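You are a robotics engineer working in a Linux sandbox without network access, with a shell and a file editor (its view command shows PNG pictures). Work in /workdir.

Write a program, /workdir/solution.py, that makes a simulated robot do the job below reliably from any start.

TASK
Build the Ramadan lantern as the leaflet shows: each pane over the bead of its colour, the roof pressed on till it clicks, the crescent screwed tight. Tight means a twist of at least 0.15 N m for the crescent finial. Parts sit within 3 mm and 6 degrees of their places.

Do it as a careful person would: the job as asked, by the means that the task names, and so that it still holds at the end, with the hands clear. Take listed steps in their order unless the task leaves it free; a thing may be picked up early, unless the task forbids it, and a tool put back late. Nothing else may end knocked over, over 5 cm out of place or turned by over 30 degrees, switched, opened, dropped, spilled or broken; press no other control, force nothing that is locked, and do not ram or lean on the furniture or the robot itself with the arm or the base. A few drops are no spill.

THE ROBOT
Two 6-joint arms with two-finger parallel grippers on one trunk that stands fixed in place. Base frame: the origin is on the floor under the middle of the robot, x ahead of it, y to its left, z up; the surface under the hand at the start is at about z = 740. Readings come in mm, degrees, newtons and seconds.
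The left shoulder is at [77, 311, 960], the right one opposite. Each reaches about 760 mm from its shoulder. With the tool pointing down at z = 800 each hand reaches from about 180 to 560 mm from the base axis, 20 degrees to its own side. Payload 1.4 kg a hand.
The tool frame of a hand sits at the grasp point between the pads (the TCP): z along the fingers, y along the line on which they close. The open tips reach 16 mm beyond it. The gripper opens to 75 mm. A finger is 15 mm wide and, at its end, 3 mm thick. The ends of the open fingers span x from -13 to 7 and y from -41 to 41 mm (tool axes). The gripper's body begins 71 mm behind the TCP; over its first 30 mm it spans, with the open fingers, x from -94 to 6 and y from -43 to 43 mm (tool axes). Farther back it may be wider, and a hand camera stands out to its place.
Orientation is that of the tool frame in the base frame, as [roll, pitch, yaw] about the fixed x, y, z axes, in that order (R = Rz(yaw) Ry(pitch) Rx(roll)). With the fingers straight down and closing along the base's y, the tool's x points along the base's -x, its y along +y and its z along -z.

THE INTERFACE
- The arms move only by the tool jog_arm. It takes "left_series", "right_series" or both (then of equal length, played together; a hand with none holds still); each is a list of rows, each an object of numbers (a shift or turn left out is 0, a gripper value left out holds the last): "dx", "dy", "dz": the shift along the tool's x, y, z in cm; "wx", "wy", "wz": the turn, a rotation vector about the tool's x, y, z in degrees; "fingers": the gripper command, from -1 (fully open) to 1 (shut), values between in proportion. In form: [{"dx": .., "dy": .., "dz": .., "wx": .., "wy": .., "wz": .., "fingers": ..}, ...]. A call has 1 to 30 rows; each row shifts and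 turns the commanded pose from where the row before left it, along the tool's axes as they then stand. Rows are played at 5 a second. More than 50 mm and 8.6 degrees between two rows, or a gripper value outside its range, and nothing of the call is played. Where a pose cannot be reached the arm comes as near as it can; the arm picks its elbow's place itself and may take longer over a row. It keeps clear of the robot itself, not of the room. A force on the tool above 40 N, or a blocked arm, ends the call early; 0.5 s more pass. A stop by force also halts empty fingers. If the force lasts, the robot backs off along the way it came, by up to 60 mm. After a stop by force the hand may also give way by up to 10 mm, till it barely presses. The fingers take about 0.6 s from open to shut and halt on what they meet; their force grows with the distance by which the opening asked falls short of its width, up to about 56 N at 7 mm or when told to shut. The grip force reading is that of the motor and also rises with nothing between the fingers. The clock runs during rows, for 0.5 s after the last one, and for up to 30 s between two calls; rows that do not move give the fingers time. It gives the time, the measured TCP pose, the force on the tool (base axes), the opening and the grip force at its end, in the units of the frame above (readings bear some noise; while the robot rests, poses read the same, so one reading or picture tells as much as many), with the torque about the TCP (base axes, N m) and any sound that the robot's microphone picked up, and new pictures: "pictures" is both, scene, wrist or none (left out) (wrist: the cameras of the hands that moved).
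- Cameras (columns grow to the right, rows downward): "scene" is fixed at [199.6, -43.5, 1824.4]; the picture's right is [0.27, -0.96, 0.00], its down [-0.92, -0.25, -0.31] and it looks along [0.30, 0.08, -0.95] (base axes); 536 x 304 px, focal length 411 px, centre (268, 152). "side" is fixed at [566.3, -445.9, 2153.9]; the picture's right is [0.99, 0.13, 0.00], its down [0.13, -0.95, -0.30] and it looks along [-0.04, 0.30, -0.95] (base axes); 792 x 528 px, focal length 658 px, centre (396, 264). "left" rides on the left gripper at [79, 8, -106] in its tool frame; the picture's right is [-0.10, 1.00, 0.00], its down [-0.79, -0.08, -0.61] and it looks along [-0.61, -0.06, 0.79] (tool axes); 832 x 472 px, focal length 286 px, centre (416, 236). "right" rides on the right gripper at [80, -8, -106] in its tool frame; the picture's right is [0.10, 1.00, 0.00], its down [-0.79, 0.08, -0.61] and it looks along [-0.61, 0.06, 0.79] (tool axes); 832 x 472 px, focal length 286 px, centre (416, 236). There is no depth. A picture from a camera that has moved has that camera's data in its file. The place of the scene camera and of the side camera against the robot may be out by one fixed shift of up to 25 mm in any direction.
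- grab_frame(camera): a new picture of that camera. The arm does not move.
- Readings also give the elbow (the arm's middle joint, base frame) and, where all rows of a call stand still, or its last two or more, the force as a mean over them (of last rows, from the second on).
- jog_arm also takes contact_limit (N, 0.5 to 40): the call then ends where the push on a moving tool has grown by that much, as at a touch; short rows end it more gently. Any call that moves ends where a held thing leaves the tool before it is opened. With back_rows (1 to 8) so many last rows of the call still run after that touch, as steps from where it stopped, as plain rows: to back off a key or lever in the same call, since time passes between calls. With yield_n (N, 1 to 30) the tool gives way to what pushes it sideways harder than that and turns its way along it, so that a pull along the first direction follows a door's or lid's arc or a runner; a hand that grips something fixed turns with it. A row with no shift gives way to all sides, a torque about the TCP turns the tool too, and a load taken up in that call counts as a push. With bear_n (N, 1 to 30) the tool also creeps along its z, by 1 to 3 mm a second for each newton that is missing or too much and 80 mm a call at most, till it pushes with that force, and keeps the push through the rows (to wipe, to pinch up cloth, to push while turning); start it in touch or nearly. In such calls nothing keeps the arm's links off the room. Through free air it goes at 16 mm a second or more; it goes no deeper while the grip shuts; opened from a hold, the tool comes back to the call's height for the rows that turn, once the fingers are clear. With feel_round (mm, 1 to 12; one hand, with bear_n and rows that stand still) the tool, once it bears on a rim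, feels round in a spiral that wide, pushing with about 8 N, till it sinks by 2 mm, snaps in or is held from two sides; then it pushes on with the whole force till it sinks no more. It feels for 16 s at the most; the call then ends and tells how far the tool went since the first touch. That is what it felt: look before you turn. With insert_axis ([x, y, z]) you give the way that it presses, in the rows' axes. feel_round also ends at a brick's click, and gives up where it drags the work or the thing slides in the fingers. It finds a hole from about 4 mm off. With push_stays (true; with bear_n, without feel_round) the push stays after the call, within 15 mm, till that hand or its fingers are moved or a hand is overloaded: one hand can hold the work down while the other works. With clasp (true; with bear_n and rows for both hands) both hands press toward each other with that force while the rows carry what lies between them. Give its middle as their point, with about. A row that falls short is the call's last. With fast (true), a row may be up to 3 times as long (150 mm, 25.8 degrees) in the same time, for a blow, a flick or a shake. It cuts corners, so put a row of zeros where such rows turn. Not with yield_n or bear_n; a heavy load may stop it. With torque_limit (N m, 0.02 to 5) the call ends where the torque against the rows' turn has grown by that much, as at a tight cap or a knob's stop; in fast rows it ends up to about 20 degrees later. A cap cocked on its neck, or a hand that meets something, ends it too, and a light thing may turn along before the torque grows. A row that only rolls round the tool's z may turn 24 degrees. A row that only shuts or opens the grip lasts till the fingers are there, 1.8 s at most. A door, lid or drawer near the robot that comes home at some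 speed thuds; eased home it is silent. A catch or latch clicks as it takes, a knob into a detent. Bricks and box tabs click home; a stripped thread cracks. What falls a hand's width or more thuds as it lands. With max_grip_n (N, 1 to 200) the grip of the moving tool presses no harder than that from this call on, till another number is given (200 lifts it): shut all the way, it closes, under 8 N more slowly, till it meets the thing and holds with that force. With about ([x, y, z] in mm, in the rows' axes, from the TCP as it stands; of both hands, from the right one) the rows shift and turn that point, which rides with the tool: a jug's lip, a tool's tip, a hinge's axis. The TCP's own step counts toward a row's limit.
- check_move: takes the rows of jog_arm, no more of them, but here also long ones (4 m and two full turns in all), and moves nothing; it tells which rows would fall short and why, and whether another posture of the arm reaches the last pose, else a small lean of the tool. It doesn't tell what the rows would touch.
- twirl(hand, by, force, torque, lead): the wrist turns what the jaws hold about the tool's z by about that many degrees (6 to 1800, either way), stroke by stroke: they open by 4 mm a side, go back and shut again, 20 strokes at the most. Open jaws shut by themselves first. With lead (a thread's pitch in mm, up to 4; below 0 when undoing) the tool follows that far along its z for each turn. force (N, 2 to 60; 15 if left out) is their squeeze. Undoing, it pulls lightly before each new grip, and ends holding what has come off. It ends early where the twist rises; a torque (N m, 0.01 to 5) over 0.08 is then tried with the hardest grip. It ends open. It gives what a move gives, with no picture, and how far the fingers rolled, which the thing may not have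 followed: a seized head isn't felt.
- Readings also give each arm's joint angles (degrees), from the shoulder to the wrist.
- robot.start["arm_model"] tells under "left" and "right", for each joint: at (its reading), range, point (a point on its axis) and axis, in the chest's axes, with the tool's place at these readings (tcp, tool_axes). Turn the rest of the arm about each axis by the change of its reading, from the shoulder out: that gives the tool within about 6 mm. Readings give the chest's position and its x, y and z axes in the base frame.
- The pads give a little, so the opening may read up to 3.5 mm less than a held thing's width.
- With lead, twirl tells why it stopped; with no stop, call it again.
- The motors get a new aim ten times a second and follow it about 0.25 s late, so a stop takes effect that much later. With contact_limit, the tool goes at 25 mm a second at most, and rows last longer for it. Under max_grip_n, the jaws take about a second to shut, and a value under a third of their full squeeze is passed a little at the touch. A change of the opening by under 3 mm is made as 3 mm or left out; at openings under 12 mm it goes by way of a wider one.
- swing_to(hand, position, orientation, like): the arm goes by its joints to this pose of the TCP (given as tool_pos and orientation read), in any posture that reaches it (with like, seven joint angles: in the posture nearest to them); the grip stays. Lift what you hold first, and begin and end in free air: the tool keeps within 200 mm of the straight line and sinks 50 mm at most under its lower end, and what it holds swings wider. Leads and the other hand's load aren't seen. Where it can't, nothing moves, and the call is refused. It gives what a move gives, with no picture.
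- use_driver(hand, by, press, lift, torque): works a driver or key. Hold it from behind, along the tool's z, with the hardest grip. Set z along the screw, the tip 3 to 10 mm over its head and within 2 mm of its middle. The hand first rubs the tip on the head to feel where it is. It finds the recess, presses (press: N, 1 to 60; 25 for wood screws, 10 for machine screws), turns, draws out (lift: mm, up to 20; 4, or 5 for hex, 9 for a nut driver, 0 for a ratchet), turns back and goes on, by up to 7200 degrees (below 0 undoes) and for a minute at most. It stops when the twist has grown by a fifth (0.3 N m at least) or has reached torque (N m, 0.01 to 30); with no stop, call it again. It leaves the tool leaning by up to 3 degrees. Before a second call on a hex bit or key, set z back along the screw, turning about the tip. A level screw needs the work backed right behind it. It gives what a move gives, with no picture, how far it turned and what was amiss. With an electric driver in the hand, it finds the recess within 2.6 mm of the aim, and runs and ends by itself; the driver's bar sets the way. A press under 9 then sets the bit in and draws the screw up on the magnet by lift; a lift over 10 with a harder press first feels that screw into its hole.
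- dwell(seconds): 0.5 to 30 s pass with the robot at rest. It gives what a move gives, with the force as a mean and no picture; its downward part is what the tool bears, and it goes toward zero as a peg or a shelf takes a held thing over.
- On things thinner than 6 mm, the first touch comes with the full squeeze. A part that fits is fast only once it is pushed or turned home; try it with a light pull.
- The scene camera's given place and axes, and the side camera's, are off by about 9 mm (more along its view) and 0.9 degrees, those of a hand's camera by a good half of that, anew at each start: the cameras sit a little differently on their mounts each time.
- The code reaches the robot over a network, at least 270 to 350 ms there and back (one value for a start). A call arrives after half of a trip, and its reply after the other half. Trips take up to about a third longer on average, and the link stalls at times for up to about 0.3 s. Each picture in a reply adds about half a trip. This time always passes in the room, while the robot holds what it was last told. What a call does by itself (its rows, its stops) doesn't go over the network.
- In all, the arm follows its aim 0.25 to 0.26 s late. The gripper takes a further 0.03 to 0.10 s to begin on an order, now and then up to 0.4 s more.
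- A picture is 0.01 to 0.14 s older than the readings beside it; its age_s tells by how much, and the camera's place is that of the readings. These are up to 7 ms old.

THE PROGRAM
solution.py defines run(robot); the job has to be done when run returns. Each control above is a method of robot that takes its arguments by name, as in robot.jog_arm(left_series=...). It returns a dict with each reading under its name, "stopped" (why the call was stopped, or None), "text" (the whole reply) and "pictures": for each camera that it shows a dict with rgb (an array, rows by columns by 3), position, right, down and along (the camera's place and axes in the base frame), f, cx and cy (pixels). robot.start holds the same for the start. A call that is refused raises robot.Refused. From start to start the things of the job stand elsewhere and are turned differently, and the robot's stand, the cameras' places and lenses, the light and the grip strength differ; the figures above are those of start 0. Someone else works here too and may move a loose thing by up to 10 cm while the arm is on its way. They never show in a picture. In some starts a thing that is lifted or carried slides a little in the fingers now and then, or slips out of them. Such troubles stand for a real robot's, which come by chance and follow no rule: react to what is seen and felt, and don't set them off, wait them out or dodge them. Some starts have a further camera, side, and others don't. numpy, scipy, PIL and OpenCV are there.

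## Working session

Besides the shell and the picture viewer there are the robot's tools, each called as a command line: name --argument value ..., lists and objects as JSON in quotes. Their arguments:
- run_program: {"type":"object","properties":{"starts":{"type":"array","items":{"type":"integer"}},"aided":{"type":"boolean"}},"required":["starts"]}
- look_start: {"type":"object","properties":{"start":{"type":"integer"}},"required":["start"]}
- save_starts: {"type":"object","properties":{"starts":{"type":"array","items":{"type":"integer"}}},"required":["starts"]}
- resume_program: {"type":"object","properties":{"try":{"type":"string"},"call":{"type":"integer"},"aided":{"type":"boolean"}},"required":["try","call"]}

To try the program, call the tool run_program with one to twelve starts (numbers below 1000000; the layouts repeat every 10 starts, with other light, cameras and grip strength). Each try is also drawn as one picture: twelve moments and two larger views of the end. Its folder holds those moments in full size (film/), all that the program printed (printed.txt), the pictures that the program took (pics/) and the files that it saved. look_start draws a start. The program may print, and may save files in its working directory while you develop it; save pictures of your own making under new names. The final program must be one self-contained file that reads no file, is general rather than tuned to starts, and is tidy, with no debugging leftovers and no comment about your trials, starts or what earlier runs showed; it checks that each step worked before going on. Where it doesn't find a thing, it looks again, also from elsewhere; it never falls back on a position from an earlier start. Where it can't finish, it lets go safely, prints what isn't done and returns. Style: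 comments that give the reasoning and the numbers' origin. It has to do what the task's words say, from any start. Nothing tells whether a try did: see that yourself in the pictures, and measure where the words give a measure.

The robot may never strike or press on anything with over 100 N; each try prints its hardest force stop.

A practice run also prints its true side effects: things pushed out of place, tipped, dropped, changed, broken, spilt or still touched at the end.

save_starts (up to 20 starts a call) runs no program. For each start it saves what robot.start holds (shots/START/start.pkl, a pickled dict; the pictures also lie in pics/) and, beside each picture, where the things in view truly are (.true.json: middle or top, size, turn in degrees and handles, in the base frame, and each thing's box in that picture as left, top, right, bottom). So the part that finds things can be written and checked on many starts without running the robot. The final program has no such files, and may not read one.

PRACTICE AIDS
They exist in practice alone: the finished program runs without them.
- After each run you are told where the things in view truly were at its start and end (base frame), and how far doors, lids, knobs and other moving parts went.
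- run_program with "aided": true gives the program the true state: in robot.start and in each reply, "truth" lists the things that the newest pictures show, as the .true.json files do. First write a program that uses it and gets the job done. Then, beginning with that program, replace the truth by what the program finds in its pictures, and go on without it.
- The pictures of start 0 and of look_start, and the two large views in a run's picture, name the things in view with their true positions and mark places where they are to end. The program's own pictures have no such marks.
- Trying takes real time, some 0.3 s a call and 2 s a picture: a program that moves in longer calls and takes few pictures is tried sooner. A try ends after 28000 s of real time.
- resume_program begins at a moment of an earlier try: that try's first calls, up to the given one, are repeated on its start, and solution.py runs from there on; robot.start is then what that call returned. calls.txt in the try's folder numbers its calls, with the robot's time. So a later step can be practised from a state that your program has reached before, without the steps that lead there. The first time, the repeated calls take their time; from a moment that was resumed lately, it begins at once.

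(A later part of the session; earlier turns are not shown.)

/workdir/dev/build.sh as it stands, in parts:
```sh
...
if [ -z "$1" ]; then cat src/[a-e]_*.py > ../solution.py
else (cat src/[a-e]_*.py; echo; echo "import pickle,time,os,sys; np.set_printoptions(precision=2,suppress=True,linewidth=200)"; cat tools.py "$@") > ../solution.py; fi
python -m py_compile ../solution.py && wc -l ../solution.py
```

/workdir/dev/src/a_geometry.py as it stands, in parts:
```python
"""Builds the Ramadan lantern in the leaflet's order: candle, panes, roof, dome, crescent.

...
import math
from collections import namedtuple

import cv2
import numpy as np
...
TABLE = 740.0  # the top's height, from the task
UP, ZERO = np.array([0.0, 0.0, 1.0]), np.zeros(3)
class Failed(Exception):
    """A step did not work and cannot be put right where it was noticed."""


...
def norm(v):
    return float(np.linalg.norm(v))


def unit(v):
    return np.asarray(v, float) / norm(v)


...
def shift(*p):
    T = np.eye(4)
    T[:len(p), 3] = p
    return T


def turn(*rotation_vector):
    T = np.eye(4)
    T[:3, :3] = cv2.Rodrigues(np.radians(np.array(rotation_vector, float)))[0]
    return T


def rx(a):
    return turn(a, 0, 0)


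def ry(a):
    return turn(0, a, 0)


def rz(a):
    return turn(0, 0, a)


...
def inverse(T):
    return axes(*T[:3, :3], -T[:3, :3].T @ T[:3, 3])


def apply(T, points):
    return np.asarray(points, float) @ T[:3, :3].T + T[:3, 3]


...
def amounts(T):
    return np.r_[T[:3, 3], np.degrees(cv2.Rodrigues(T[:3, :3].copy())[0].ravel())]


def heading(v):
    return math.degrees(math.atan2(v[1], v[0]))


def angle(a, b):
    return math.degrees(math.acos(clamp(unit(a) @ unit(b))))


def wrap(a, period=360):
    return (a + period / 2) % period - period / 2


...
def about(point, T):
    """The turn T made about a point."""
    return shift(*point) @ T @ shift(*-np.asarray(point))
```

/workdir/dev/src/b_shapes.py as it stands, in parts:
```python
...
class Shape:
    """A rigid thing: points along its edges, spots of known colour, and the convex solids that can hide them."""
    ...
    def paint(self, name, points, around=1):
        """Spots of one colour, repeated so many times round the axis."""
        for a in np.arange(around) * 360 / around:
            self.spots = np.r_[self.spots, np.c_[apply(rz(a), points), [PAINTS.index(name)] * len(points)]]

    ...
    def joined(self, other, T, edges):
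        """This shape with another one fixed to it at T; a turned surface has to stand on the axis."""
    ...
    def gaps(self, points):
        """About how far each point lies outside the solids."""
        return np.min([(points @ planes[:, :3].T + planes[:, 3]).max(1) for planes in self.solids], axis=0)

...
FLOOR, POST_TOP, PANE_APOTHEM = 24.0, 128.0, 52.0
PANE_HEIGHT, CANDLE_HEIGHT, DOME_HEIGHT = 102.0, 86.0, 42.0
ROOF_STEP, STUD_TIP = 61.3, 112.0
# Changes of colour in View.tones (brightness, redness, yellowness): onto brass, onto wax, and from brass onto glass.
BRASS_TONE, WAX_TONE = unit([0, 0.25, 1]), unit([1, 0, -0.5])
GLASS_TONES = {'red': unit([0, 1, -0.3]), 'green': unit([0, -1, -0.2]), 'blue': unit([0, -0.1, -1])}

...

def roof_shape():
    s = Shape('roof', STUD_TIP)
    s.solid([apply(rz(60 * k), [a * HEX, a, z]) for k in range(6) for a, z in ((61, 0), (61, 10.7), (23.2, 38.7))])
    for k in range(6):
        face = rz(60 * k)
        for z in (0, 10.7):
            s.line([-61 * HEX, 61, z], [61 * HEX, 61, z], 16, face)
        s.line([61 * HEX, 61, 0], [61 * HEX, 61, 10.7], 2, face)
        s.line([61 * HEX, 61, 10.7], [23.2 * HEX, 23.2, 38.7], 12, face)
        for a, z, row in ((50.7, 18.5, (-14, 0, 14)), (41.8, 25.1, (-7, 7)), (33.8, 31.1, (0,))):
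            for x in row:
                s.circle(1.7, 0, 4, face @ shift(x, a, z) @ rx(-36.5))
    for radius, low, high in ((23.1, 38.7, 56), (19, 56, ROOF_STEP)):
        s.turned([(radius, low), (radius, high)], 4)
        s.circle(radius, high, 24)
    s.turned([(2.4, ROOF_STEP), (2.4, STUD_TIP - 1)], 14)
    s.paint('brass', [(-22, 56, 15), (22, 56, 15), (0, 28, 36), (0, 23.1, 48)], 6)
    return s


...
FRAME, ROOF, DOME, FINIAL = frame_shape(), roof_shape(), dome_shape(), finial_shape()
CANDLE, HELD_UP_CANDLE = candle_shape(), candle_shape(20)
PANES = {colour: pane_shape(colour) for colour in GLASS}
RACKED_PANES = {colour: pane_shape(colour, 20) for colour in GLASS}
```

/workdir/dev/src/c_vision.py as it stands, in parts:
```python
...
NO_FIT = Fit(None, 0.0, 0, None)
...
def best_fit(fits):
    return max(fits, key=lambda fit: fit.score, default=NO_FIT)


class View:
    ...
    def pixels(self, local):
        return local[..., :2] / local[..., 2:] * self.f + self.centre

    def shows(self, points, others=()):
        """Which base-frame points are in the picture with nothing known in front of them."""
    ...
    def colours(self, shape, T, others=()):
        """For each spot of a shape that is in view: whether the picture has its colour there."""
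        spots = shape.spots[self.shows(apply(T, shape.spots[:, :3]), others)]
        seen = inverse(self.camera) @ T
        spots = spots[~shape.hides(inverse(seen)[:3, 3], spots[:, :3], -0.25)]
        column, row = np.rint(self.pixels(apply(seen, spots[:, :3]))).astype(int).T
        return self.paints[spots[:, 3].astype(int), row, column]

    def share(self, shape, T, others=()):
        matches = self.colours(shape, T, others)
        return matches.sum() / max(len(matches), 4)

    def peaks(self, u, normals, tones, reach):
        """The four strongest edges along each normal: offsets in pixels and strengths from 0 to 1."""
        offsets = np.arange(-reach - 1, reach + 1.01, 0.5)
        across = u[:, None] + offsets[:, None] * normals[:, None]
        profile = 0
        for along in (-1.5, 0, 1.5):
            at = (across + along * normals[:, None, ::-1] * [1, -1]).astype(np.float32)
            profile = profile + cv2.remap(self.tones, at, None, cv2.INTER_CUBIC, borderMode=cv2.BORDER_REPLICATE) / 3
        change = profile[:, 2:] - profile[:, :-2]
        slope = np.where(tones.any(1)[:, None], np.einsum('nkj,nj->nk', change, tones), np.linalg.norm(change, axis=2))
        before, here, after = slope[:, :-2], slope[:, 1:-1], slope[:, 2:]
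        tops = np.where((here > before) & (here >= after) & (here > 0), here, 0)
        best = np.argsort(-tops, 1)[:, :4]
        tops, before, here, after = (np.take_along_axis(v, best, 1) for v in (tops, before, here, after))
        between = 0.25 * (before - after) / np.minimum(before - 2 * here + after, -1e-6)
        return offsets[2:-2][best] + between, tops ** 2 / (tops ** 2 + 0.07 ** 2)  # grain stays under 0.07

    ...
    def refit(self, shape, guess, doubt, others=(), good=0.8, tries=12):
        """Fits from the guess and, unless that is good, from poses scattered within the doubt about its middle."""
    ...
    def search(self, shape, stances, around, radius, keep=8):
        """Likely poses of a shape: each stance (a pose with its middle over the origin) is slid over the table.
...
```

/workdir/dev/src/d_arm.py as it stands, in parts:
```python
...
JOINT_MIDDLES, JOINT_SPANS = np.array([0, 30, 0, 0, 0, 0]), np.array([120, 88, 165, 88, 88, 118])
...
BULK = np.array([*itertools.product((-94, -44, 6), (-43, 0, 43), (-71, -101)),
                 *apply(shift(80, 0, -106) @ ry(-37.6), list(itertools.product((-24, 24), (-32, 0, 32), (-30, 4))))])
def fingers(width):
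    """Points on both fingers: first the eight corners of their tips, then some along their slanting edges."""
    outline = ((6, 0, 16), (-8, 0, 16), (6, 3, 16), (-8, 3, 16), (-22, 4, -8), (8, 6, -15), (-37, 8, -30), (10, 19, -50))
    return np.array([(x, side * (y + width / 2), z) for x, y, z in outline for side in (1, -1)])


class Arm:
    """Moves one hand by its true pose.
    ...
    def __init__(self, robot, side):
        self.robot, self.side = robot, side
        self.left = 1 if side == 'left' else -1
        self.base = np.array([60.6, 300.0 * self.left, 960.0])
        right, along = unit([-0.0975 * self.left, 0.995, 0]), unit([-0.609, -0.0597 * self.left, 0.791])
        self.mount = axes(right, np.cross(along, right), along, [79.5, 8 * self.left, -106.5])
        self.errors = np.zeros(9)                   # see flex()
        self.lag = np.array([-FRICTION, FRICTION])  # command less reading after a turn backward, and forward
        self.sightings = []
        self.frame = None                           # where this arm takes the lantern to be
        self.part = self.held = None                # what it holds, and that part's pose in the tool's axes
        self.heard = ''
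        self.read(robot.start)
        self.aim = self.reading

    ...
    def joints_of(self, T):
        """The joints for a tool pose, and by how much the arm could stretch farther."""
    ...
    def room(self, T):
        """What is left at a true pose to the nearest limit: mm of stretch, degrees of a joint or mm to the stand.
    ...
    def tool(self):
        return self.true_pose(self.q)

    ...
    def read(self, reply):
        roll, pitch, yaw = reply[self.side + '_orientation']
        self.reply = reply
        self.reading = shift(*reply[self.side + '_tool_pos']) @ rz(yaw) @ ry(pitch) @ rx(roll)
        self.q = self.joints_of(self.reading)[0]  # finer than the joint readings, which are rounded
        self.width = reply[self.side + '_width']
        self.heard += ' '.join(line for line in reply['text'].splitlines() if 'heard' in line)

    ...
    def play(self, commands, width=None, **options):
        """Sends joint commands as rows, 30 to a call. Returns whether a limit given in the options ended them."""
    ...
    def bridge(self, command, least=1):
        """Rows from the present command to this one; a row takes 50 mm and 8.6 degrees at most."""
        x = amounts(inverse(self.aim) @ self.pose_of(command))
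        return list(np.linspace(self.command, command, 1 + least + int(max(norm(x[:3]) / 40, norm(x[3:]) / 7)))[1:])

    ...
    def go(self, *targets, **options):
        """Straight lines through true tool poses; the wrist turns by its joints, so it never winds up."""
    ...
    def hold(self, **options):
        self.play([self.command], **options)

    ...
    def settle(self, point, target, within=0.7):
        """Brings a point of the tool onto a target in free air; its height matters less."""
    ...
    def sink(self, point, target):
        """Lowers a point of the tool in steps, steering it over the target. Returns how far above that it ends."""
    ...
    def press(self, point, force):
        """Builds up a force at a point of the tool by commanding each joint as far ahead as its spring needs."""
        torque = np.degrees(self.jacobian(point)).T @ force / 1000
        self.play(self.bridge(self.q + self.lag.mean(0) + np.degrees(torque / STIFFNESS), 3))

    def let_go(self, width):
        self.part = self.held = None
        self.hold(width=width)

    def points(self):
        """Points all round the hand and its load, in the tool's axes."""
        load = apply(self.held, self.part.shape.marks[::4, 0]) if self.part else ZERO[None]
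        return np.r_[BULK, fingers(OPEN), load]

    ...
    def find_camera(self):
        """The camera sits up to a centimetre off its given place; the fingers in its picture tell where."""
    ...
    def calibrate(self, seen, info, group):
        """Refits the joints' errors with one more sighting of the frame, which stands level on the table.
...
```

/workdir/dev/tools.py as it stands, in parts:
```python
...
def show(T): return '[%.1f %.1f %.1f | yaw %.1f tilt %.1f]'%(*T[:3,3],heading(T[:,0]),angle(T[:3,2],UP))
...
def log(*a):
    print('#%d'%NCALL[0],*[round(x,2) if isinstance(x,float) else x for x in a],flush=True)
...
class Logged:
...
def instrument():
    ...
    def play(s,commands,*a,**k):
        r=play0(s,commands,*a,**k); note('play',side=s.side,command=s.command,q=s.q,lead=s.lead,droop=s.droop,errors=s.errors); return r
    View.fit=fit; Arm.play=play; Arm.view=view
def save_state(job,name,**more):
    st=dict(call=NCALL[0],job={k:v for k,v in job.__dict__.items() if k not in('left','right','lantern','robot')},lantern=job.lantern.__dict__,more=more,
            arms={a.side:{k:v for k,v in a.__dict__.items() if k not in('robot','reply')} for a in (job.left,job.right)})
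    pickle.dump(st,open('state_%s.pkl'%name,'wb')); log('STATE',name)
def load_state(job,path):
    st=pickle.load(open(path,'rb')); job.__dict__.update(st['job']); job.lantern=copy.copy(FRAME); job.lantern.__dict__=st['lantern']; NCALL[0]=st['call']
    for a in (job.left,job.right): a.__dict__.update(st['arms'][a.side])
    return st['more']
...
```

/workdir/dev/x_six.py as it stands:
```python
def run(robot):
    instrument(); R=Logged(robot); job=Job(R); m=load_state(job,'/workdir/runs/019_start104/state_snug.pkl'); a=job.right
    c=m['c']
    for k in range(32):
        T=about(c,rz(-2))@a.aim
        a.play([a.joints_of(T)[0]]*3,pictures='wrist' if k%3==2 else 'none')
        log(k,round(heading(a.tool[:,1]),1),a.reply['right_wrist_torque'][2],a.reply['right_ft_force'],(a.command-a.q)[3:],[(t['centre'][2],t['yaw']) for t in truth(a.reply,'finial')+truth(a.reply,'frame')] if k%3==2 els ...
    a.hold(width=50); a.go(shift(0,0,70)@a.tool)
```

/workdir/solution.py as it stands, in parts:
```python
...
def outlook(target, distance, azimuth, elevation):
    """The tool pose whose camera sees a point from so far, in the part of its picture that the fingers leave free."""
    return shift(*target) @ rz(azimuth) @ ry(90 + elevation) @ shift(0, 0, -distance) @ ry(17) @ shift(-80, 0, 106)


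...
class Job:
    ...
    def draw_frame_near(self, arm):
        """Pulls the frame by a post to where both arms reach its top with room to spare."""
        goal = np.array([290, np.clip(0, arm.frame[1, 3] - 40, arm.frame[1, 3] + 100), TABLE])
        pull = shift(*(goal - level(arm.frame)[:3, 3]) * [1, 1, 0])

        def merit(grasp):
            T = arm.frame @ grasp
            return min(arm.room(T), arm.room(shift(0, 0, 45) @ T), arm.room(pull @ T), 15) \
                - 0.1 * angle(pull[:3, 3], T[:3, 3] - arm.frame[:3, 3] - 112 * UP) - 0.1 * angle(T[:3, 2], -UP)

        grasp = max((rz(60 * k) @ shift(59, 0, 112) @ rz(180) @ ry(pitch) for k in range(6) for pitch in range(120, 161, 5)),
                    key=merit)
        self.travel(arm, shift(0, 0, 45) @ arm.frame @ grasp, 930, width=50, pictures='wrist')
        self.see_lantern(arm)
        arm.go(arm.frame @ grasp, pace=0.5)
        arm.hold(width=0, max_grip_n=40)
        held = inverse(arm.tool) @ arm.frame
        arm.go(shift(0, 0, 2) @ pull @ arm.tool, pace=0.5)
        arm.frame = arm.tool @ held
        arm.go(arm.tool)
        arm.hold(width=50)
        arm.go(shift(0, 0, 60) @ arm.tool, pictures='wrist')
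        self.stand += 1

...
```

```bash
cd /workdir/dev && cat > src/e_job.py <<'E'


# ---------------------------------------------------------------- the parts

ROUND = tuple(range(0, 360, 15))


def stances(shape, height, yaws=(0,), tilts=(0,), rolls=(0,)):
    """Poses of a shape with its middle over the origin, so high above the table."""
    return [shift(0, 0, TABLE + height) @ rz(yaw) @ ry(tilt) @ rz(roll) @ shift(*-shape.middle)
            for yaw in yaws for tilt in tilts for roll in rolls]


@dataclass
class Part:
    shape: Shape
    side: int               # 1 or -1: whether it is looked for on the left or on the right first
    rests: list             # (shape as it shows, stances, doubt): first as it is laid out, then as it may fall
    grip: float             # the TCP's height on it
    width: float            # what the fingers read on it
    opening: float
    force: float
    pitch: float            # of the tool against its axis, as suits it best; 180 is straight down
    entry: float            # its foot's height in the lantern where it first has to fit
    bite: float = 9         # how far below that it is surely in
    lift: float = 45        # straight up, till it is clear of what stands about it
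    fence: float = 0        # the height in the lantern that the fingertips must stay above
    turns: tuple = ROUND    # about its axis, that leave it the same
    sides: tuple = ROUND    # from which it can be gripped


# The boards are 12 thick. Loose parts lie on them, beside them or across an edge, so they are sought at half that.
LOOSE = (8, 8, 8, 20, 20, 25)
CANDLE_PART = Part(CANDLE, 1, [(HELD_UP_CANDLE, stances(CANDLE, 55), (8, 8, 8, 4, 4, 1)),
                               (CANDLE, stances(CANDLE, 16, ROUND, (90,)), (8, 8, 8, 10, 10, 1))],
                   grip=76, width=19.5, opening=44, force=15, pitch=160, entry=46, lift=60)
# A pane is taken by the upper corners of its rim, which stand over the posts till it is three quarters in.
PANE_PARTS = {colour: Part(pane, 1, [(RACKED_PANES[colour], stances(pane, 63, range(0, 180, 12)), (8, 8, 8, 4, 4, 8)),
                                     (pane, [T @ rx(0) for T in stances(pane, 8, ROUND[:12], (90,), (90,))], LOOSE)],
                           grip=100, width=51, opening=68, force=20, pitch=155, entry=POST_TOP, lift=108,
                           fence=POST_TOP + 3, turns=(0, 180), sides=(90, 270)) for colour, pane in PANES.items()}
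ROOF_PART = Part(ROOF, -1, [(ROOF, stances(ROOF, 65, range(0, 60, 8)), (15, 15, 15, 8, 8, 8)),
                            (ROOF, stances(ROOF, 32, ROUND, (118,), (0, 30)), LOOSE)],
                 grip=58, width=46.5, opening=70, force=200, pitch=165, entry=POST_TOP, bite=5, turns=ROUND[::4])
DOME_PART = Part(DOME, -1, [(DOME, stances(DOME, 29) + stances(DOME, 29, ROUND[::3], (21,)), (8, 8, 8, 12, 12, 1)),
                            (DOME, stances(DOME, 31, ROUND[::2], (70, 110, 150)), (8, 8, 8, 20, 20, 1))],
                 grip=19, width=55.5, opening=75, force=25, pitch=150, entry=ROOF_SEAT + STUD_TIP)
FINIAL_PART = Part(FINIAL, -1, [(FINIAL, stances(FINIAL, 15, range(0, 360, 20), (90, 112), (0, 55, 90, 125)), LOOSE),
                                (FINIAL, stances(FINIAL, 33, ROUND[:12:2]), LOOSE)],
                   grip=9, width=23.6, opening=46, force=40, pitch=110, entry=ROOF_SEAT + STUD_TIP, bite=5)


# ---------------------------------------------------------------- the job

CLUTTER = TABLE + 130  # nothing that is laid out stands higher than the frame's posts
# From where the table is searched, for the left arm; the right arm's places mirror them.
STATIONS = ((490, 330), (500, 490), (500, 150), (320, 220), (340, 470), (580, 330), (420, 0))


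def outlook(target, distance, azimuth, elevation):
    """The tool pose whose camera sees a point from so far, in the part of its picture that the fingers leave free."""
    return shift(*target) @ rz(azimuth) @ ry(90 + elevation) @ shift(0, 0, -distance) @ ry(17) @ shift(-80, 0, 106)


def level(T):
    return shift(*T[:2, 3], TABLE) @ rz(heading(T[:, 0]))


def higher(T, rise):
    return shift(0, 0, rise) @ T


class Job:
    def __init__(self, robot):
        self.left, self.right = Arm(robot, 'left'), Arm(robot, 'right')
        self.arm = self.right            # the one at work; the other is parked
        self.lantern = copy.copy(FRAME)  # grows as parts are put on
        self.top = POST_TOP
        self.frame = None                # where the lantern stands
        self.stand = 0                   # counts its moves
        self.beads = np.zeros((3, 3))    # how often each pair of faces showed each colour
        self.last_place = None           # where the part in work was last known to be

    # -- getting about

    def raised(self, T, height):
        """T with hand and load above a height, drawn back and tipped as far as the arm needs to reach that."""
        arm, points = self.arm, self.arm.points()
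        if apply(T, points)[:, 2].min() > height:
            return T
        outward = unit([*(T[:2, 3] - arm.base[:2]), 0])
        ways = [shift(*-outward * back) @ about(T[:3, 3], turn(*np.cross(outward, UP) * tip)) @ T
                for back in (0, 40, 80, 130) for tip in (0, 10, -15, 20, -30, 30, 45)]
        ways = [higher(way, height - apply(way, points)[:, 2].min()) for way in ways]
        return max(ways, key=lambda way: min(arm.room(way), 5))

    def travel(self, target, **options):
        """Goes up, across and down to a pose."""
        height = CLUTTER
        if self.frame is not None:
            line = np.linspace(self.arm.tool[:2, 3], target[:2, 3], 20)
            if np.linalg.norm(line - self.frame[:2, 3], axis=1).min() < 220:  # the hand reaches 130 about its TCP
                height = max(height, TABLE + self.top)
        self.arm.go(self.raised(self.arm.tool, height + 18), self.raised(target, height + 18), target, **options)

    def park(self):
        self.travel(shift(260, 1.2 * self.arm.base[1], 1030) @ ry(160))

    def use(self, arm):
        if arm is not self.arm:
            self.park()
            self.arm = arm

    def gap(self, T, points):
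        """How near points of the tool at T come to the lantern."""
        return np.inf if self.frame is None else self.lantern.gaps(apply(inverse(self.frame) @ T, points)).min()

    def look_at(self, point, distance, azimuth=0.0, elevation=55):
        """Takes a picture of a point, as nearly from the side asked as reach and the things about allow."""
        arm, points = self.arm, self.arm.points()
        changes = sorted(itertools.product((0, 30, 60, 100, 150), (0, -12, 12, -24, 24, 35), (0, 0.3, 0.6, 1)),
                         key=lambda change: change[0] / 60 + abs(change[1]) / 12 + change[2] * (abs(azimuth) + 1) / 20)
        for farther, steeper, less in changes:
            T = outlook(point, distance + farther, heading(point - arm.base) + azimuth * (1 - less), elevation + steeper)
            if arm.room(T) > 6 and apply(T, points)[:, 2].min() > CLUTTER + 10 and self.gap(T, points) > 30:
                self.travel(T, width=None if arm.part else 6, pictures='wrist')
                return arm.view()
        return None

    # -- the frame

    def find_lantern(self, view, guess, radius, others=()):
        """The lantern in a picture: at the guess, or else wherever it has been moved within the radius."""
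        fit = view.refit(self.lantern, guess, (8, 8, 8, 2, 2, 3), others, good=0.72, tries=4)
        if fit.score < 0.72:
            poses = view.search(self.lantern, stances(FRAME, POST_TOP / 2, range(0, 60, 6)), guess[:2, 3], radius)
            fits = [view.fit(self.lantern, T, 6, (20, 20, 20, 5, 5, 6), others) for T in poses]
            found = best_fit(f for f in fits if f.count > 150 and angle(f.pose[:3, 2], UP) < 10)
            if found.score > max(0.64, fit.score + 0.05):
                # Its edges look the same every 60 degrees; beads and panes tell the faces apart.
                turns = [found.pose @ rz(a) for a in range(0, 360, 60)]
                pose = max(turns, key=lambda T: view.colours(self.lantern, T, others).sum() - angle(T[:3, 0], guess[:3, 0]) / 90)
                fit = view.fit(self.lantern, pose, 1.5, others=others)
        log('lantern', fit.score, fit.count, '' if fit.pose is None else show(fit.pose))
        if fit.score < 0.55:
            return NO_FIT
        if self.frame is not None and norm(fit.pose[:2, 3] - self.frame[:2, 3]) > 40:
            self.moved()
        if fit.count > 100:
            self.frame = level(fit.pose)
        return fit

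    def moved(self):
        self.stand += 1
        self.beads[:] = 0

    def seek_lantern(self):
        """Looks for the lantern from well above, first where it last stood, then all over the table's middle."""
        places = [] if self.frame is None else [self.frame[:2, 3]]
        for place in places + [(490, -50), (380, -50), (480, -200), (480, 120), (330, -150), (580, -50)]:
            point = np.array([*place, TABLE + 60])
            view = self.look_at(point, 380, 0, 50)
            guess = shift(*place, TABLE) if self.frame is None else self.frame
            if view and self.find_lantern(view, guess, 200).score > 0.64:
                return
        raise Failed('the lantern frame was not found')

    def sight(self, azimuth, elevation, distance):
        """One more view of the frame, to learn the arm's errors and the beads' colours."""
        arm, view = self.arm, self.look_at(apply(self.frame, FRAME.middle), distance, azimuth, elevation)
        fit = self.find_lantern(view, self.frame, 120) if view else NO_FIT
        if fit.score < 0.6:
            return self.seek_lantern()
        for face, colour in itertools.product(range(6), range(3)):
            self.beads[face % 3, colour] += view.share(bead(GLASS[colour]), fit.pose @ rz(60 * face), [(FRAME, fit.pose)])
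        seen = inverse(view.camera) @ fit.pose
        arm.calibrate(seen, fit.info, self.stand)
        self.frame = level(arm.tool @ arm.mount @ seen)
        log('errors', arm.errors, show(arm.tool @ arm.mount @ seen))

    def draw_frame_near(self):
        """Pulls the frame by a post to where both arms reach its top with room to spare.

        It goes mainly toward the robot, as the boards lie on both sides of it.
        """
        arm = self.arm
        goal = np.array([290, np.clip(0, self.frame[1, 3] - 40, self.frame[1, 3] + 100), TABLE])
        pull = goal - self.frame[:3, 3]

        def merit(grasp):
            T = self.frame @ grasp
            return min(arm.room(T), arm.room(higher(T, 45)), arm.room(shift(*pull) @ T), 15) \
                - 0.1 * angle(pull, T[:3, 3] - apply(self.frame, 112 * UP)) - 0.1 * angle(T[:3, 2], -UP)

        grasp = max((rz(60 * k) @ shift(59, 0, 112) @ rz(180) @ ry(pitch) for k in range(6) for pitch in range(120, 161, 5)),
                    key=merit)
        stand = self.stand
        self.travel(higher(self.frame @ grasp, 45), width=50, pictures='wrist')
        fit = self.find_lantern(arm.view(), self.frame, 120)
        if fit.pose is None or stand != self.stand:
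            raise Failed('the frame has been moved')
        arm.go(higher(fit.pose @ grasp, 35), fit.pose @ grasp, pace=0.4)
        arm.hold(width=0, max_grip_n=200)
        try:
            if not 14 < arm.width < 26:
                raise Failed('the post was missed')
            held, end = inverse(arm.tool) @ self.frame, shift(*pull) @ arm.tool
            # With its near side lifted it trails behind the post; pulled flat it would swing and tip.
            arm.go(higher(arm.tool, 14), higher(end, 14), pace=0.34)
            arm.go(end, pace=0.2)
            self.frame = level(arm.tool @ held)
        finally:
            self.moved()
            arm.let_go(50)
            arm.go(higher(arm.tool, 45))

    def set_up_frame(self):
        """Finds the frame, brings it in reach and returns the first of the two opposite faces for each colour."""
        self.seek_lantern()
        for view in ((0, 50, 300), (-45, 45, 280), (40, 60, 280)):
            self.sight(*view)
        for _ in range(5):
            if 255 < self.frame[0, 3] < 330 and abs(self.frame[1, 3]) < 75:
                break
            with self.retrying('bringing the frame near'):
                self.draw_frame_near()
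            self.sight(0, 55, 280)
        for view in ((-60, 45, 280), (50, 65, 260), (10, 35, 300)):
            self.sight(*view)
        self.use(self.left)
        for count, view in enumerate(((0, 50, 330), (60, 45, 280), (-50, 65, 260), (20, 70, 230)) * 2):
            self.sight(*view)
            totals = sorted((self.beads[order, range(3)].sum(), order) for order in itertools.permutations(range(3)))
            if count >= 3 and totals[-1][0] > totals[-2][0] + 1.5:
                log('beads', self.beads.round(1).tolist())
                return dict(zip(GLASS, totals[-1][1]))
        raise Failed('the beads could not be told apart')

    # -- finding a part

    def spot(self, part, place, radius, fallen, known=None):
        """The part's best fit in the newest picture, near a place; known is a pose that it was seen in before."""
        view, fits = self.arm.view(), []
        view.blockers.append((self.lantern, self.frame))
        for shape, poses, doubt in part.rests[:1 + fallen]:
            starts = view.search(shape, poses, place, radius, 12)
            if known is not None and min(angle(T[:3, 2], known[:3, 2]) for T in poses) < 40:
                starts += [known, *view.search(shape, [shift(*-np.array(place)) @ known], place, radius, 1)]
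            for fit in (view.fit(shape, T, 6, doubt) for T in starts):
                middle = apply(fit.pose, shape.middle) if fit.count >= 45 else None
                if middle is not None and TABLE - 25 < middle[2] < TABLE + 100 and norm((middle - self.frame[:3, 3])[:2]) > 70:
                    fits.append(fit._replace(score=fit.score * min(1, view.share(shape, fit.pose) / 0.45) * min(1, fit.count / 70)
                                             - (known is not None) * max(0, norm(middle[:2] - place) - 25) / 100))
        fit = best_fit(fits)
        log('spot', part.shape.name, fit.score, fit.count, '' if fit.pose is None else show(fit.pose))
        return fit

    def hunt(self, part):
        """Searches the table till a nearer look confirms the part. The arm that found it is then the one at work."""
        hint = self.last_place
        side = part.side if hint is None else hint[1]
        for turn_round, arm in enumerate((self.left, self.right)[::1 if side > 0 else -1] * 2):
            self.use(arm)
            fallen = hint is not None or turn_round > 1
            for place in [hint] * (hint is not None and turn_round == 0) + [(x, y * arm.left) for x, y in STATIONS]:
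                view = self.look_at(np.array([*place, TABLE + 30]), 330)
                fit = self.spot(part, place, 240, fallen) if view else NO_FIT
                if fit.score > 0.5:
                    middle = apply(fit.pose, part.shape.middle)
                    if self.look_at(middle, 220, 0, 60):
                        fit = self.spot(part, middle[:2], 0, fallen, fit.pose)
                    if fit.score > 0.65:
                        return fit.pose
        raise Lost('it was not found')

    # -- choosing a grasp

    def release_height(self, part, seat, held):
        """How far above its seat the part is let go."""
        return max(0, part.fence - apply(seat @ inverse(held), fingers(part.width))[:, 2].min())

    def best_turn(self, part, seat, held):
        """Of the turns in which the part fits its seat, the one that the arm manages best, and how well."""
        def merit(turned):
            T = self.frame @ turned @ inverse(held)
            low, high = higher(T, rise), higher(T, part.entry + 25 - seat[2, 3])
            ease = min(self.arm.ease(low), self.arm.ease(high))
            return ease if ease < 0 else min(ease, 2 * self.gap(low, np.r_[BULK, fingers(part.opening)[8:]]) - 6)

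        rise = self.release_height(part, seat, held)
        return max(((merit(seat @ rz(a)), seat @ rz(a)) for a in part.turns), key=lambda entry: entry[0])

    def plan(self, part, pose, seat, placings, like=None):
        """The grasp, in the part's axes, that suits both where it lies and its seat, and its merit.

        Below zero it serves for taking only. placings keeps what was worked out for the seat.
        """
        arm, options = self.arm, []
        floor = apply(pose, part.shape.marks[:, 0])[:, 2].min()
        first = heading(pose[2]) if part.turns is ROUND else 0  # a round part can be gripped dead level
        for side, pitch in itertools.product(part.sides, range(80, 216, 5)):
            grasp = shift(0, 0, part.grip) @ rz(first + side) @ ry(pitch)
            T = pose @ grasp
            if T[2, 2] > -0.6:
                continue
            # The tips reach 16 beyond the TCP, so on a low part the hand stays back.
            back = max(0, (floor + 1.5 - apply(T, fingers(part.opening))[:, 2].min()) / -T[2, 2])
            low = T @ shift(0, 0, -back)
            if back > 15.9 or apply(low, BULK)[:, 2].min() < max(floor + 20, T[2, 3] + 10) or arm.room(low) < 2:
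                continue
            cost = 0.15 * abs(pitch - part.pitch) + 0.4 * back
            if like is not None:
                cost += 0.1 * min(30, norm(amounts(inverse(like) @ T)[3:]))
            lift = part.lift if pose[2, 2] > 0.9 else 45
            options.append((min(arm.ease(low), arm.ease(higher(low, lift))), cost, (side % part.turns[1], pitch), grasp, back))
        best = (-np.inf, None)
        for taking, cost, key, grasp, back in sorted(options, key=lambda option: option[1] - option[0]):
            if taking > 0 and 50 + taking - cost > best[0]:
                if key not in placings:
                    placings[key] = self.best_turn(part, seat, inverse(grasp))[0]
                merit = 50 + min(taking, placings[key]) - cost if placings[key] > 2 else taking - cost - 20
                best = max(best, (merit, grasp @ shift(0, 0, -back)), key=lambda entry: entry[0])
        return best

    # -- taking a part and laying it down

    def take(self, part, pose, seat):
        """Comes over the part, looks again from there, and lifts it."""
        arm, placings, target, gap = self.arm, {}, None, None
        for _ in range(6):
            merit, grasp = self.plan(part, pose, seat, placings, target)
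            if grasp is None:
                raise Failed('it lies out of reach')
            target = pose @ grasp
            off = amounts(inverse(arm.tool) @ higher(target, arm.tool[2, 3] - target[2, 3]))
            log('plan', merit, angle(grasp[:3, 2], UP), off)
            if gap == 22 and norm(off[:3]) < 6 and norm(off[3:]) < 6:
                break
            if gap and norm(off[:3]) < 20 and norm(off[3:]) < 15:
                gap = 22
                arm.go(higher(target, max(gap, arm.tool[2, 3] - target[2, 3] - 8)), higher(target, gap), pace=0.5, pictures='wrist')
            else:
                gap = 45
                self.travel(higher(target, gap), width=part.opening, pictures='wrist')
            self.last_place = apply(pose, part.shape.middle)[:2]
            fit = self.spot(part, self.last_place, 0, True, pose)
            if fit.score < 0.55:
                raise Failed('it is no longer where it was')
            pose = fit.pose
        arm.go(higher(target, 15), pace=0.3)
        arm.settle(ZERO, target[:3, 3] + 14 * UP, 1.5)
        short = arm.sink(ZERO, target[:3, 3])
        held = inverse(arm.tool) @ pose
        arm.hold(width=0, max_grip_n=part.force)
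        log('grip', short, arm.width)
        if abs(arm.width - part.width) > 4:
            arm.let_go(part.opening)
            raise Failed('the fingers missed it')
        arm.part, arm.held, self.lay = part, held, pose
        arm.go(higher(arm.tool, 25), pace=0.25)
        arm.go(higher(target, part.lift if pose[2, 2] > 0.9 else 45), pace=0.6, pictures='wrist')

    def see_held(self, view):
        """Measures the part in the fingers, where it may have slid down or swung about the line of the grip."""
        arm = self.arm
        starts = [higher(arm.tool @ ry(swung) @ arm.held, -slid) for slid in (0, 8) for swung in (0, -7, 7, -16, 16, -28, 28)]
        fits = [view.fit(arm.part.shape, T, 5, (4, 4, 4, 5, 5, 5)) for T in starts]
        fit = best_fit([fits[0]._replace(score=fits[0].score + 0.05), *(f for f in fits if f.count > 0.7 * fits[0].count)])
        log('held', fit.score, fit.count, '' if fit.pose is None else amounts(inverse(arm.tool @ arm.held) @ fit.pose))
        if fit.score > 0.5:
            arm.held = inverse(arm.tool) @ fit.pose

    def lay_aside(self, seat):
        """Lays the part on a free spot as it lay before, but turned so that it can be taken to suit its seat."""
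        arm, part, placings = self.arm, self.arm.part, {}
        around = np.array([320, 230 * arm.left, TABLE])
        view = self.look_at(around, 330, 0, 65) or arm.view()
        self.see_held(view)
        view.blockers += [(self.lantern, self.frame), (part.shape, arm.tool @ arm.held)]
        lay = shift(*-apply(self.lay, part.shape.middle)[:2]) @ self.lay
        lay = higher(lay, TABLE - apply(lay, part.shape.marks[:, 0])[:, 2].min())
        spots = sorted((around + (x, y, 0) for x in range(-40, 121, 40) for y in range(-80, 161, 40)),
                       key=lambda spot: view.clutter(spot, 55) + norm(spot - around) / 2000)
        options = []
        for spot, yaw in itertools.product(spots[:3], ROUND[::2]):
            pose = shift(*spot[:2]) @ rz(yaw) @ lay
            T = pose @ inverse(arm.held)
            if min(arm.room(T), arm.room(higher(T, 45))) > 4:
                options.append((self.plan(part, pose, seat, placings)[0] - 100 * view.clutter(spot, 55), pose))
        if not options:
            raise Lost('there is no place to lay it down')
        pose = max(options, key=lambda option: option[0])[1]
        log('aside', max(option[0] for option in options), show(pose))
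        target = pose @ inverse(arm.held)
        self.travel(higher(target, 40))
        arm.go(higher(target, 16), pace=0.3)
        arm.sink(ZERO, target[:3, 3] - 20 * UP)
        self.last_place = apply(pose, part.shape.middle)[:2]
        arm.let_go(part.opening)
        arm.go(higher(arm.tool, 45), pace=0.5)

    # -- putting a part in its place

    def enter(self, part, seat):
        """Looks and corrects till the part has gone in. Returns the seat's pose as this posture sees it."""
        arm, frame, misses = self.arm, self.frame, 0
        over = part.entry - seat[2, 3]
        self.travel(higher(frame @ seat, over + 25) @ inverse(arm.held), pictures='wrist')
        for _ in range(20):
            view = arm.view()
            self.see_held(view)
            stand = self.stand
            frame = self.find_lantern(view, frame, 120, [(part.shape, arm.tool @ arm.held)]).pose
            if frame is None or stand != self.stand:
                raise Failed('the lantern has been moved')
            place, foot = frame @ seat, arm.held[:3, 3]
            error = amounts(inverse(place) @ arm.tool @ arm.held)
            gap = error[2] - over
            log('enter', gap, error)
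            if gap < -part.bite / 2 and norm(error[:2]) < 3.5:
                return place
            # After a miss the aim is varied, mostly along the camera's view, where one picture tells least.
            along = rz(heading(place[:3, 3] - view.camera[:3, 3]))
            aim = shift(*apply(along, [*SECOND_AIMS[misses % len(SECOND_AIMS)], 0])) @ place @ shift(0, 0, over)
            crooked = norm(error[3:5] if part.turns is ROUND else error[3:]) > 2
            if gap < 1.5 and (misses or gap < 0):
                arm.go(higher(arm.tool, 6 - gap), aim @ shift(0, 0, 6) @ inverse(arm.held), pace=0.3, pictures='wrist')
            elif crooked or gap > 12 or norm(error[:2]) > 6:
                arm.go(aim @ shift(0, 0, 6) @ inverse(arm.held), pace=0.36, pictures='wrist')
            else:
                arm.settle(foot, apply(aim, 4 * UP))
                short = arm.sink(foot, apply(aim, -part.bite * UP))
                log('sunk', short, (inverse(aim) @ arm.tool @ arm.held)[:3, 3])
                misses += 1
        raise Failed('it would not go in')

    def put(self, part, seat):
        arm = self.arm
        place = self.enter(part, seat)
        end = place @ shift(0, 0, self.release_height(part, seat, arm.held))
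        if (arm.tool @ arm.held)[2, 3] - end[2, 3] > 10:
            arm.go(end @ shift(0, 0, 5) @ inverse(arm.held), pace=0.25)
        short = arm.sink(arm.held[:3, 3], end[:3, 3])
        log('down', short, amounts(inverse(end) @ arm.tool @ arm.held))
        if short > 6:
            arm.go(higher(end, part.entry - seat[2, 3] + 10) @ inverse(arm.held), pace=0.3)
            raise Failed('it stuck on its way down')
        if part is ROOF_PART:
            self.press_home()
        arm.let_go(part.opening)
        # A hand that came from the side leaves that way; the others go straight up.
        back = arm.tool @ shift(0, 0, -45)
        arm.go(back if arm.tool[2, 2] > -0.6 and arm.room(back) > 0 else higher(arm.tool, 30), pace=0.4)

    def press_home(self):
        """Presses the roof on, ever harder, till it is heard to click; the robot stops itself at 40 N."""
        arm = self.arm
        foot = arm.held[:3, 3]
        for force in range(6, 40, 4):
            clicked = self.clicked()
            arm.press(foot, -force * UP)
            log('press', force, apply(arm.tool, foot), arm.reply[arm.side + '_ft_force'], arm.heard)
            if clicked:
                break
        arm.press(foot, ZERO)
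        if not self.clicked():
            arm.go(higher(arm.tool, 20), pace=0.3)
            raise Failed('it did not click')

    def clicked(self):
        return any(sound in self.arm.heard for sound in ('snap', 'click'))

    def inspect(self, part, seat):
        """Looks at the part's seat from the side. Returns the part's pose in the lantern, or None if it is not there."""
        middle = apply(self.frame @ seat, part.shape.middle)
        facing = wrap(heading((self.frame @ seat)[:, 1]) - heading(middle - self.arm.base), 180)
        azimuth = 0.6 * facing if part.fence else 0
        for more, distance in ((0, 220), (30, 260), (-30, 260)):
            view = self.look_at(middle, distance, azimuth + more, 55 if seat[2, 3] < ROOF_SEAT else 30)
            frame = self.find_lantern(view, self.frame, 120, [(part.shape, self.frame @ seat)]).pose if view else None
            if frame is None:
                self.seek_lantern()
                continue
            view.blockers.append((self.lantern, frame))
            yaws = range(0, 180, 20) if part is FINIAL_PART else (0,)
            fit = best_fit(view.fit(part.shape, frame @ higher(seat, rise) @ rz(yaw), 3, (1, 1, 4, 1, 1, 2 + 2 * len(yaws)))
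                           for rise in (0, -6, 6, 14, 24) for yaw in yaws)
            log('inspect', fit.score, fit.count, '' if fit.pose is None else (round(view.share(part.shape, fit.pose), 2),
                amounts(inverse(frame @ seat) @ fit.pose)))
            if fit.score > 0.5 and view.share(part.shape, fit.pose) > 0.3:
                return inverse(frame) @ fit.pose
        return None

    @contextlib.contextmanager
    def retrying(self, what):
        """Catches a failed try and backs the hand off, ready for the next one."""
        try:
            yield
        except Failed as trouble:
            print(f'{what}: {trouble}; trying again')
            arm = self.arm
            if arm.part:
                arm.hold_still()
            if arm.room(higher(arm.tool, 30)) > 0:
                arm.go(higher(arm.tool, 30), pace=0.4)

    def mount(self, part, seat):
        """Fetches a part and puts it in its seat, trying again till a picture shows it there."""
        self.last_place = None
        for _ in range(8):
            with self.retrying(part.shape.name):
                if not self.arm.part:
                    self.take(part, self.hunt(part), seat)
                arm = self.arm
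                self.see_held(arm.view())
                merit, turned = self.best_turn(part, seat, arm.held)
                log('turn', merit)
                if merit < 1:
                    self.lay_aside(seat)
                    continue
                arm.heard = ''
                self.put(part, turned)
                self.last_place = self.frame[:2, 3]
                found = self.inspect(part, turned)
                if found is None:
                    raise Failed('it is not in its place')
                self.lantern = self.lantern.joined(part.shape, turned, edges=part in (ROOF_PART, DOME_PART))
                self.top = max(self.top, seat[2, 3] + 2 * part.shape.middle[2])
                return found
        raise Lost('it could not be put in its place')

    # -- the crescent

    def screw(self, finial):
        """Turns the crescent down its thread by half turns, then tightens it. finial is its pose in the lantern."""
        arm = self.arm
        ahead = heading(self.frame[:3, 3] - arm.base)

        def grip(azimuth, rise=0.0):
            # Leaning by 13 degrees keeps the wrist in reach all the way round.
            return shift(*centre + rise * UP) @ rz(azimuth) @ ry(167)

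        def sweep(start, end, rise=0.0):
            return [grip(azimuth, rise) for azimuth in np.linspace(start, end, 7)[1:]]

        # The fingers take the nut on both sides of the crescent's plate.
        azimuth = ahead + wrap(heading((self.frame @ finial)[:, 0]) - ahead, 180)
        centre = apply(self.frame, NUT_GRIP * UP)
        self.travel(grip(azimuth, 68), width=50, pictures='wrist')
        frame = self.frame
        for rise in (30, 0):
            frame = self.find_lantern(arm.view(), frame, 120).pose
            if frame is None or norm(apply(frame, NUT_GRIP * UP) - centre) > 25:
                raise Failed('the lantern has been moved')
            centre = apply(frame, NUT_GRIP * UP)
            arm.go(grip(azimuth, arm.tool[2, 3] - centre[2]), grip(azimuth, rise), pace=0.36, pictures='wrist')
        for _ in range(24):
            if azimuth < ahead - 75:
                arm.hold(width=50)
                arm.go(*sweep(azimuth, azimuth + 180))
                azimuth += 180
            arm.settle(ZERO, centre, 1.2)
            arm.hold(width=0, max_grip_n=40)
            if abs(arm.width - FINIAL_PART.width) > 4:
                raise Failed('the fingers missed the nut')
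            snug = arm.go(*sweep(azimuth, ahead - 90, -3), torque_limit=0.15)
            log('stroke', snug, arm.width, arm.reply[arm.side + '_wrist_torque'], arm.reply[arm.side + '_ft_force'], arm.tool[:3, 3] - centre)
            if snug and self.tighten(centre):
                return
            azimuth = ahead + wrap(heading(arm.tool[:, 1]) - 90 - ahead)
        raise Failed('it did not get tight')

    def tighten(self, centre):
        """Turns on in small steps till the twist reads twice what is asked, as friction is in the reading too.

        The twist grows by 0.017 N m a degree, and the whole lantern turns along from 0.45 N m on.
        """
        arm, twists = self.arm, [0.0]
        for _ in range(20):
            aim = about(centre, rz(-2)) @ arm.aim
            if abs(arm.joints_of(aim)[0][5]) > JOINT_SPANS[5]:
                break
            arm.play(arm.bridge(arm.joints_of(aim)[0], 3), max_grip_n=200)
            twists.append(arm.reply[arm.side + '_wrist_torque'][2])
            if min(twists[-2:]) > 0.3:
                break
        log('twists', twists)
        arm.press(ZERO, ZERO)
        return sorted(twists)[-2:][0] > 0.24

    def screw_tight(self, finial):
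        for _ in range(4):
            with self.retrying('screwing the crescent'):
                try:
                    self.screw(finial)
                finally:
                    self.arm.let_go(50)
                    self.arm.go(higher(self.arm.tool, 50), pace=0.5)
                return
        raise Lost('it could not be screwed tight')

    # -- the leaflet

    def build(self, todo):
        """Works through the leaflet, striking each step off the list as it is done."""
        for arm in (self.right, self.left):
            arm.find_camera()
        self.use(self.left)
        self.use(self.right)
        faces = self.set_up_frame()
        for colour, face in faces.items():
            for half in (0, 180):
                self.lantern = self.lantern.joined(bead(colour), rz(60 * face + half), edges=False)
        steps = [(CANDLE_PART, shift(0, 0, FLOOR)),
                 *((PANE_PARTS[colour], rz(60 * faces[colour] + half) @ shift(0, PANE_APOTHEM, FLOOR))
                   for colour in GLASS for half in (0, 180)),
                 (ROOF_PART, shift(0, 0, ROOF_SEAT)), (DOME_PART, shift(0, 0, DOME_SEAT)),
                 (FINIAL_PART, shift(0, 0, FINIAL_START))]
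        for part, seat in steps:
            found = self.mount(part, seat)
            todo.pop(0)
        self.screw_tight(found)
        todo.pop(0)
        self.park()


def run(robot):
    job = Job(robot)
    todo = ['candle', *(f'{colour} pane' for colour in GLASS for _ in range(2)), 'roof', 'dome', 'crescent', 'screwing']
    try:
        job.build(todo)
        print('The lantern is built.')
    except (Failed, Lost, robot.Refused) as trouble:
        print(f'Stopped: {trouble}. Not done: {", ".join(todo)}.')
E
python - <<'E'
p='src/e_job.py'; s=open(p).read()
s=s.replace("[T @ rx(0) for T in stances(pane, 8, ROUND[:12], (90,), (90,))]","stances(pane, 8, ROUND[:12], (90,), (90,))")
s=s.replace("@dataclass\n","@dataclass(eq=False)\n")
s=s.replace('''(580, 330), (420, 0))
''','''(580, 330), (420, 0))
SECOND_AIMS = ((0, 0), (0, 0), (1.6, 0), (-1.6, 0), (0, 1.4), (0, -1.4), (3, 0), (-3, 0))
''')
s=s.replace('''            if arm.part:
                arm.hold_still()
''','''            if arm.part:
                arm.check_load()
                if not arm.part:
                    self.last_place = arm.tool[:2, 3]
''')
s=s.replace('''        self.last_place = None           # where the part in work was last known to be
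''','''        self.last_place = None           # where the part in work was last known to be
        self.lay = None                  # how it lay when it was taken
''')
open(p,'w').write(s)
p='src/d_arm.py'; s=open(p).read()
s=s.replace('''        self.frame = None                           # where this arm takes the lantern to be
''','')
s=s.replace('''    def points(self):''','''    def check_load(self):
        """Gives the fingers time to shut, and forgets a part that is no longer between them."""
        self.read(self.robot.dwell(seconds=1.5))
        if self.width < self.part.width - 8:
            self.part = self.held = None

    def points(self):''')
open(p,'w').write(s)
p='src/a_geometry.py'; s=open(p).read()
s=s.replace("from collections import namedtuple\n","from collections import namedtuple\nfrom dataclasses import dataclass\n")
s=s.replace('''    """A step did not work and cannot be put right where it was noticed."""
''','''    """A try did not work; another one may."""


class Lost(Exception):
    """A step cannot be done."""
''')
open(p,'w').write(s)
p='src/b_shapes.py'; s=open(p).read()
s=s.replace("ROOF_STEP, STUD_TIP = 61.3, 112.0\n","""ROOF_STEP, STUD_TIP = 61.3, 112.0
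# Heights in the lantern. The crescent's nut drops 8 onto the stud and is then screwed down by 6.
ROOF_SEAT, DOME_SEAT, FINIAL_START, FINIAL_SEAT, NUT_GRIP = 120.0, 176.0, 224.0, 218.0, 237.0
""")
s=s.replace('''def roof_shape():''','''def bead(colour):
    """The bead on the frame's slope under the first face."""
    s = Shape(colour + ' bead', 0)
    s.paint(colour, [(x, 74 + y, 19 - y) for x in (-2, 2) for y in (-1.5, 1.5)])
    return s


def roof_shape():''')
open(p,'w').write(s)
p='src/c_vision.py'; s=open(p).read()
s=s.replace('''    def peaks(self''','''    def clutter(self, spot, radius):
        """The share of a patch of the table that is hidden or differs in hue from the rest of it."""
        points = np.array([apply(shift(*spot) @ rz(a), [r, 0, 0]) for r in np.linspace(8, radius, 6) for a in range(0, 360, 15)])
        shown = self.shows(points)
        if shown.mean() < 0.5:
            return 1.0
        column, row = np.rint(self.pixels(apply(inverse(self.camera), points[shown]))).astype(int).T
        hues = self.tones[row, column, 1:]
        return float((np.linalg.norm(hues - np.median(hues, axis=0), axis=1) > 0.3).mean() + 0.1 * (1 - shown.mean()))

    def peaks(self''')
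open(p,'w').write(s)
E
cat > x_full.py <<'E'
_run=run
def run(robot):
    instrument(); R=Logged(robot); m0=Job.mount; s0=Job.screw_tight; n=[0]
    def mount(job,part,seat):
        save_state(job,'%d'%n[0]); n[0]+=1; t=time.time(); log('=====',part.shape.name); r=m0(job,part,seat); log('took',time.time()-t,job.arm.reply['time']); return r
    def screw(job,f):
        save_state(job,'screw',found=f); return s0(job,f)
    Job.mount=mount; Job.screw_tight=screw
    so=sys.stdout; sys.stdout=open('out.txt','w')
    try: _run(R)
    finally:
        sys.stdout.close(); sys.stdout=so
        print(''.join([l[:200] for l in open('out.txt') if not l.startswith('#') or 'STOP' in l or 'reach' in l][-12:]))
E
python - <<'E'
p='tools.py'; s=open(p).read()
s=s.replace("if k not in('left','right','lantern','robot')}","if k not in('left','right','lantern','robot','arm')},side=job.arm.side")
s=s.replace("if k not in('robot','reply')}","if k not in('robot','reply','part')}")
s=s.replace("NCALL[0]=st['call']\n","NCALL[0]=st['call']; job.arm=getattr(job,st['side'])\n")
s=s.replace("lead=s.lead,droop=s.droop,","lag=s.lag,")
open(p,'w').write(s)
E
./build.sh x_full.py
```

```text
1581 ../solution.py
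```

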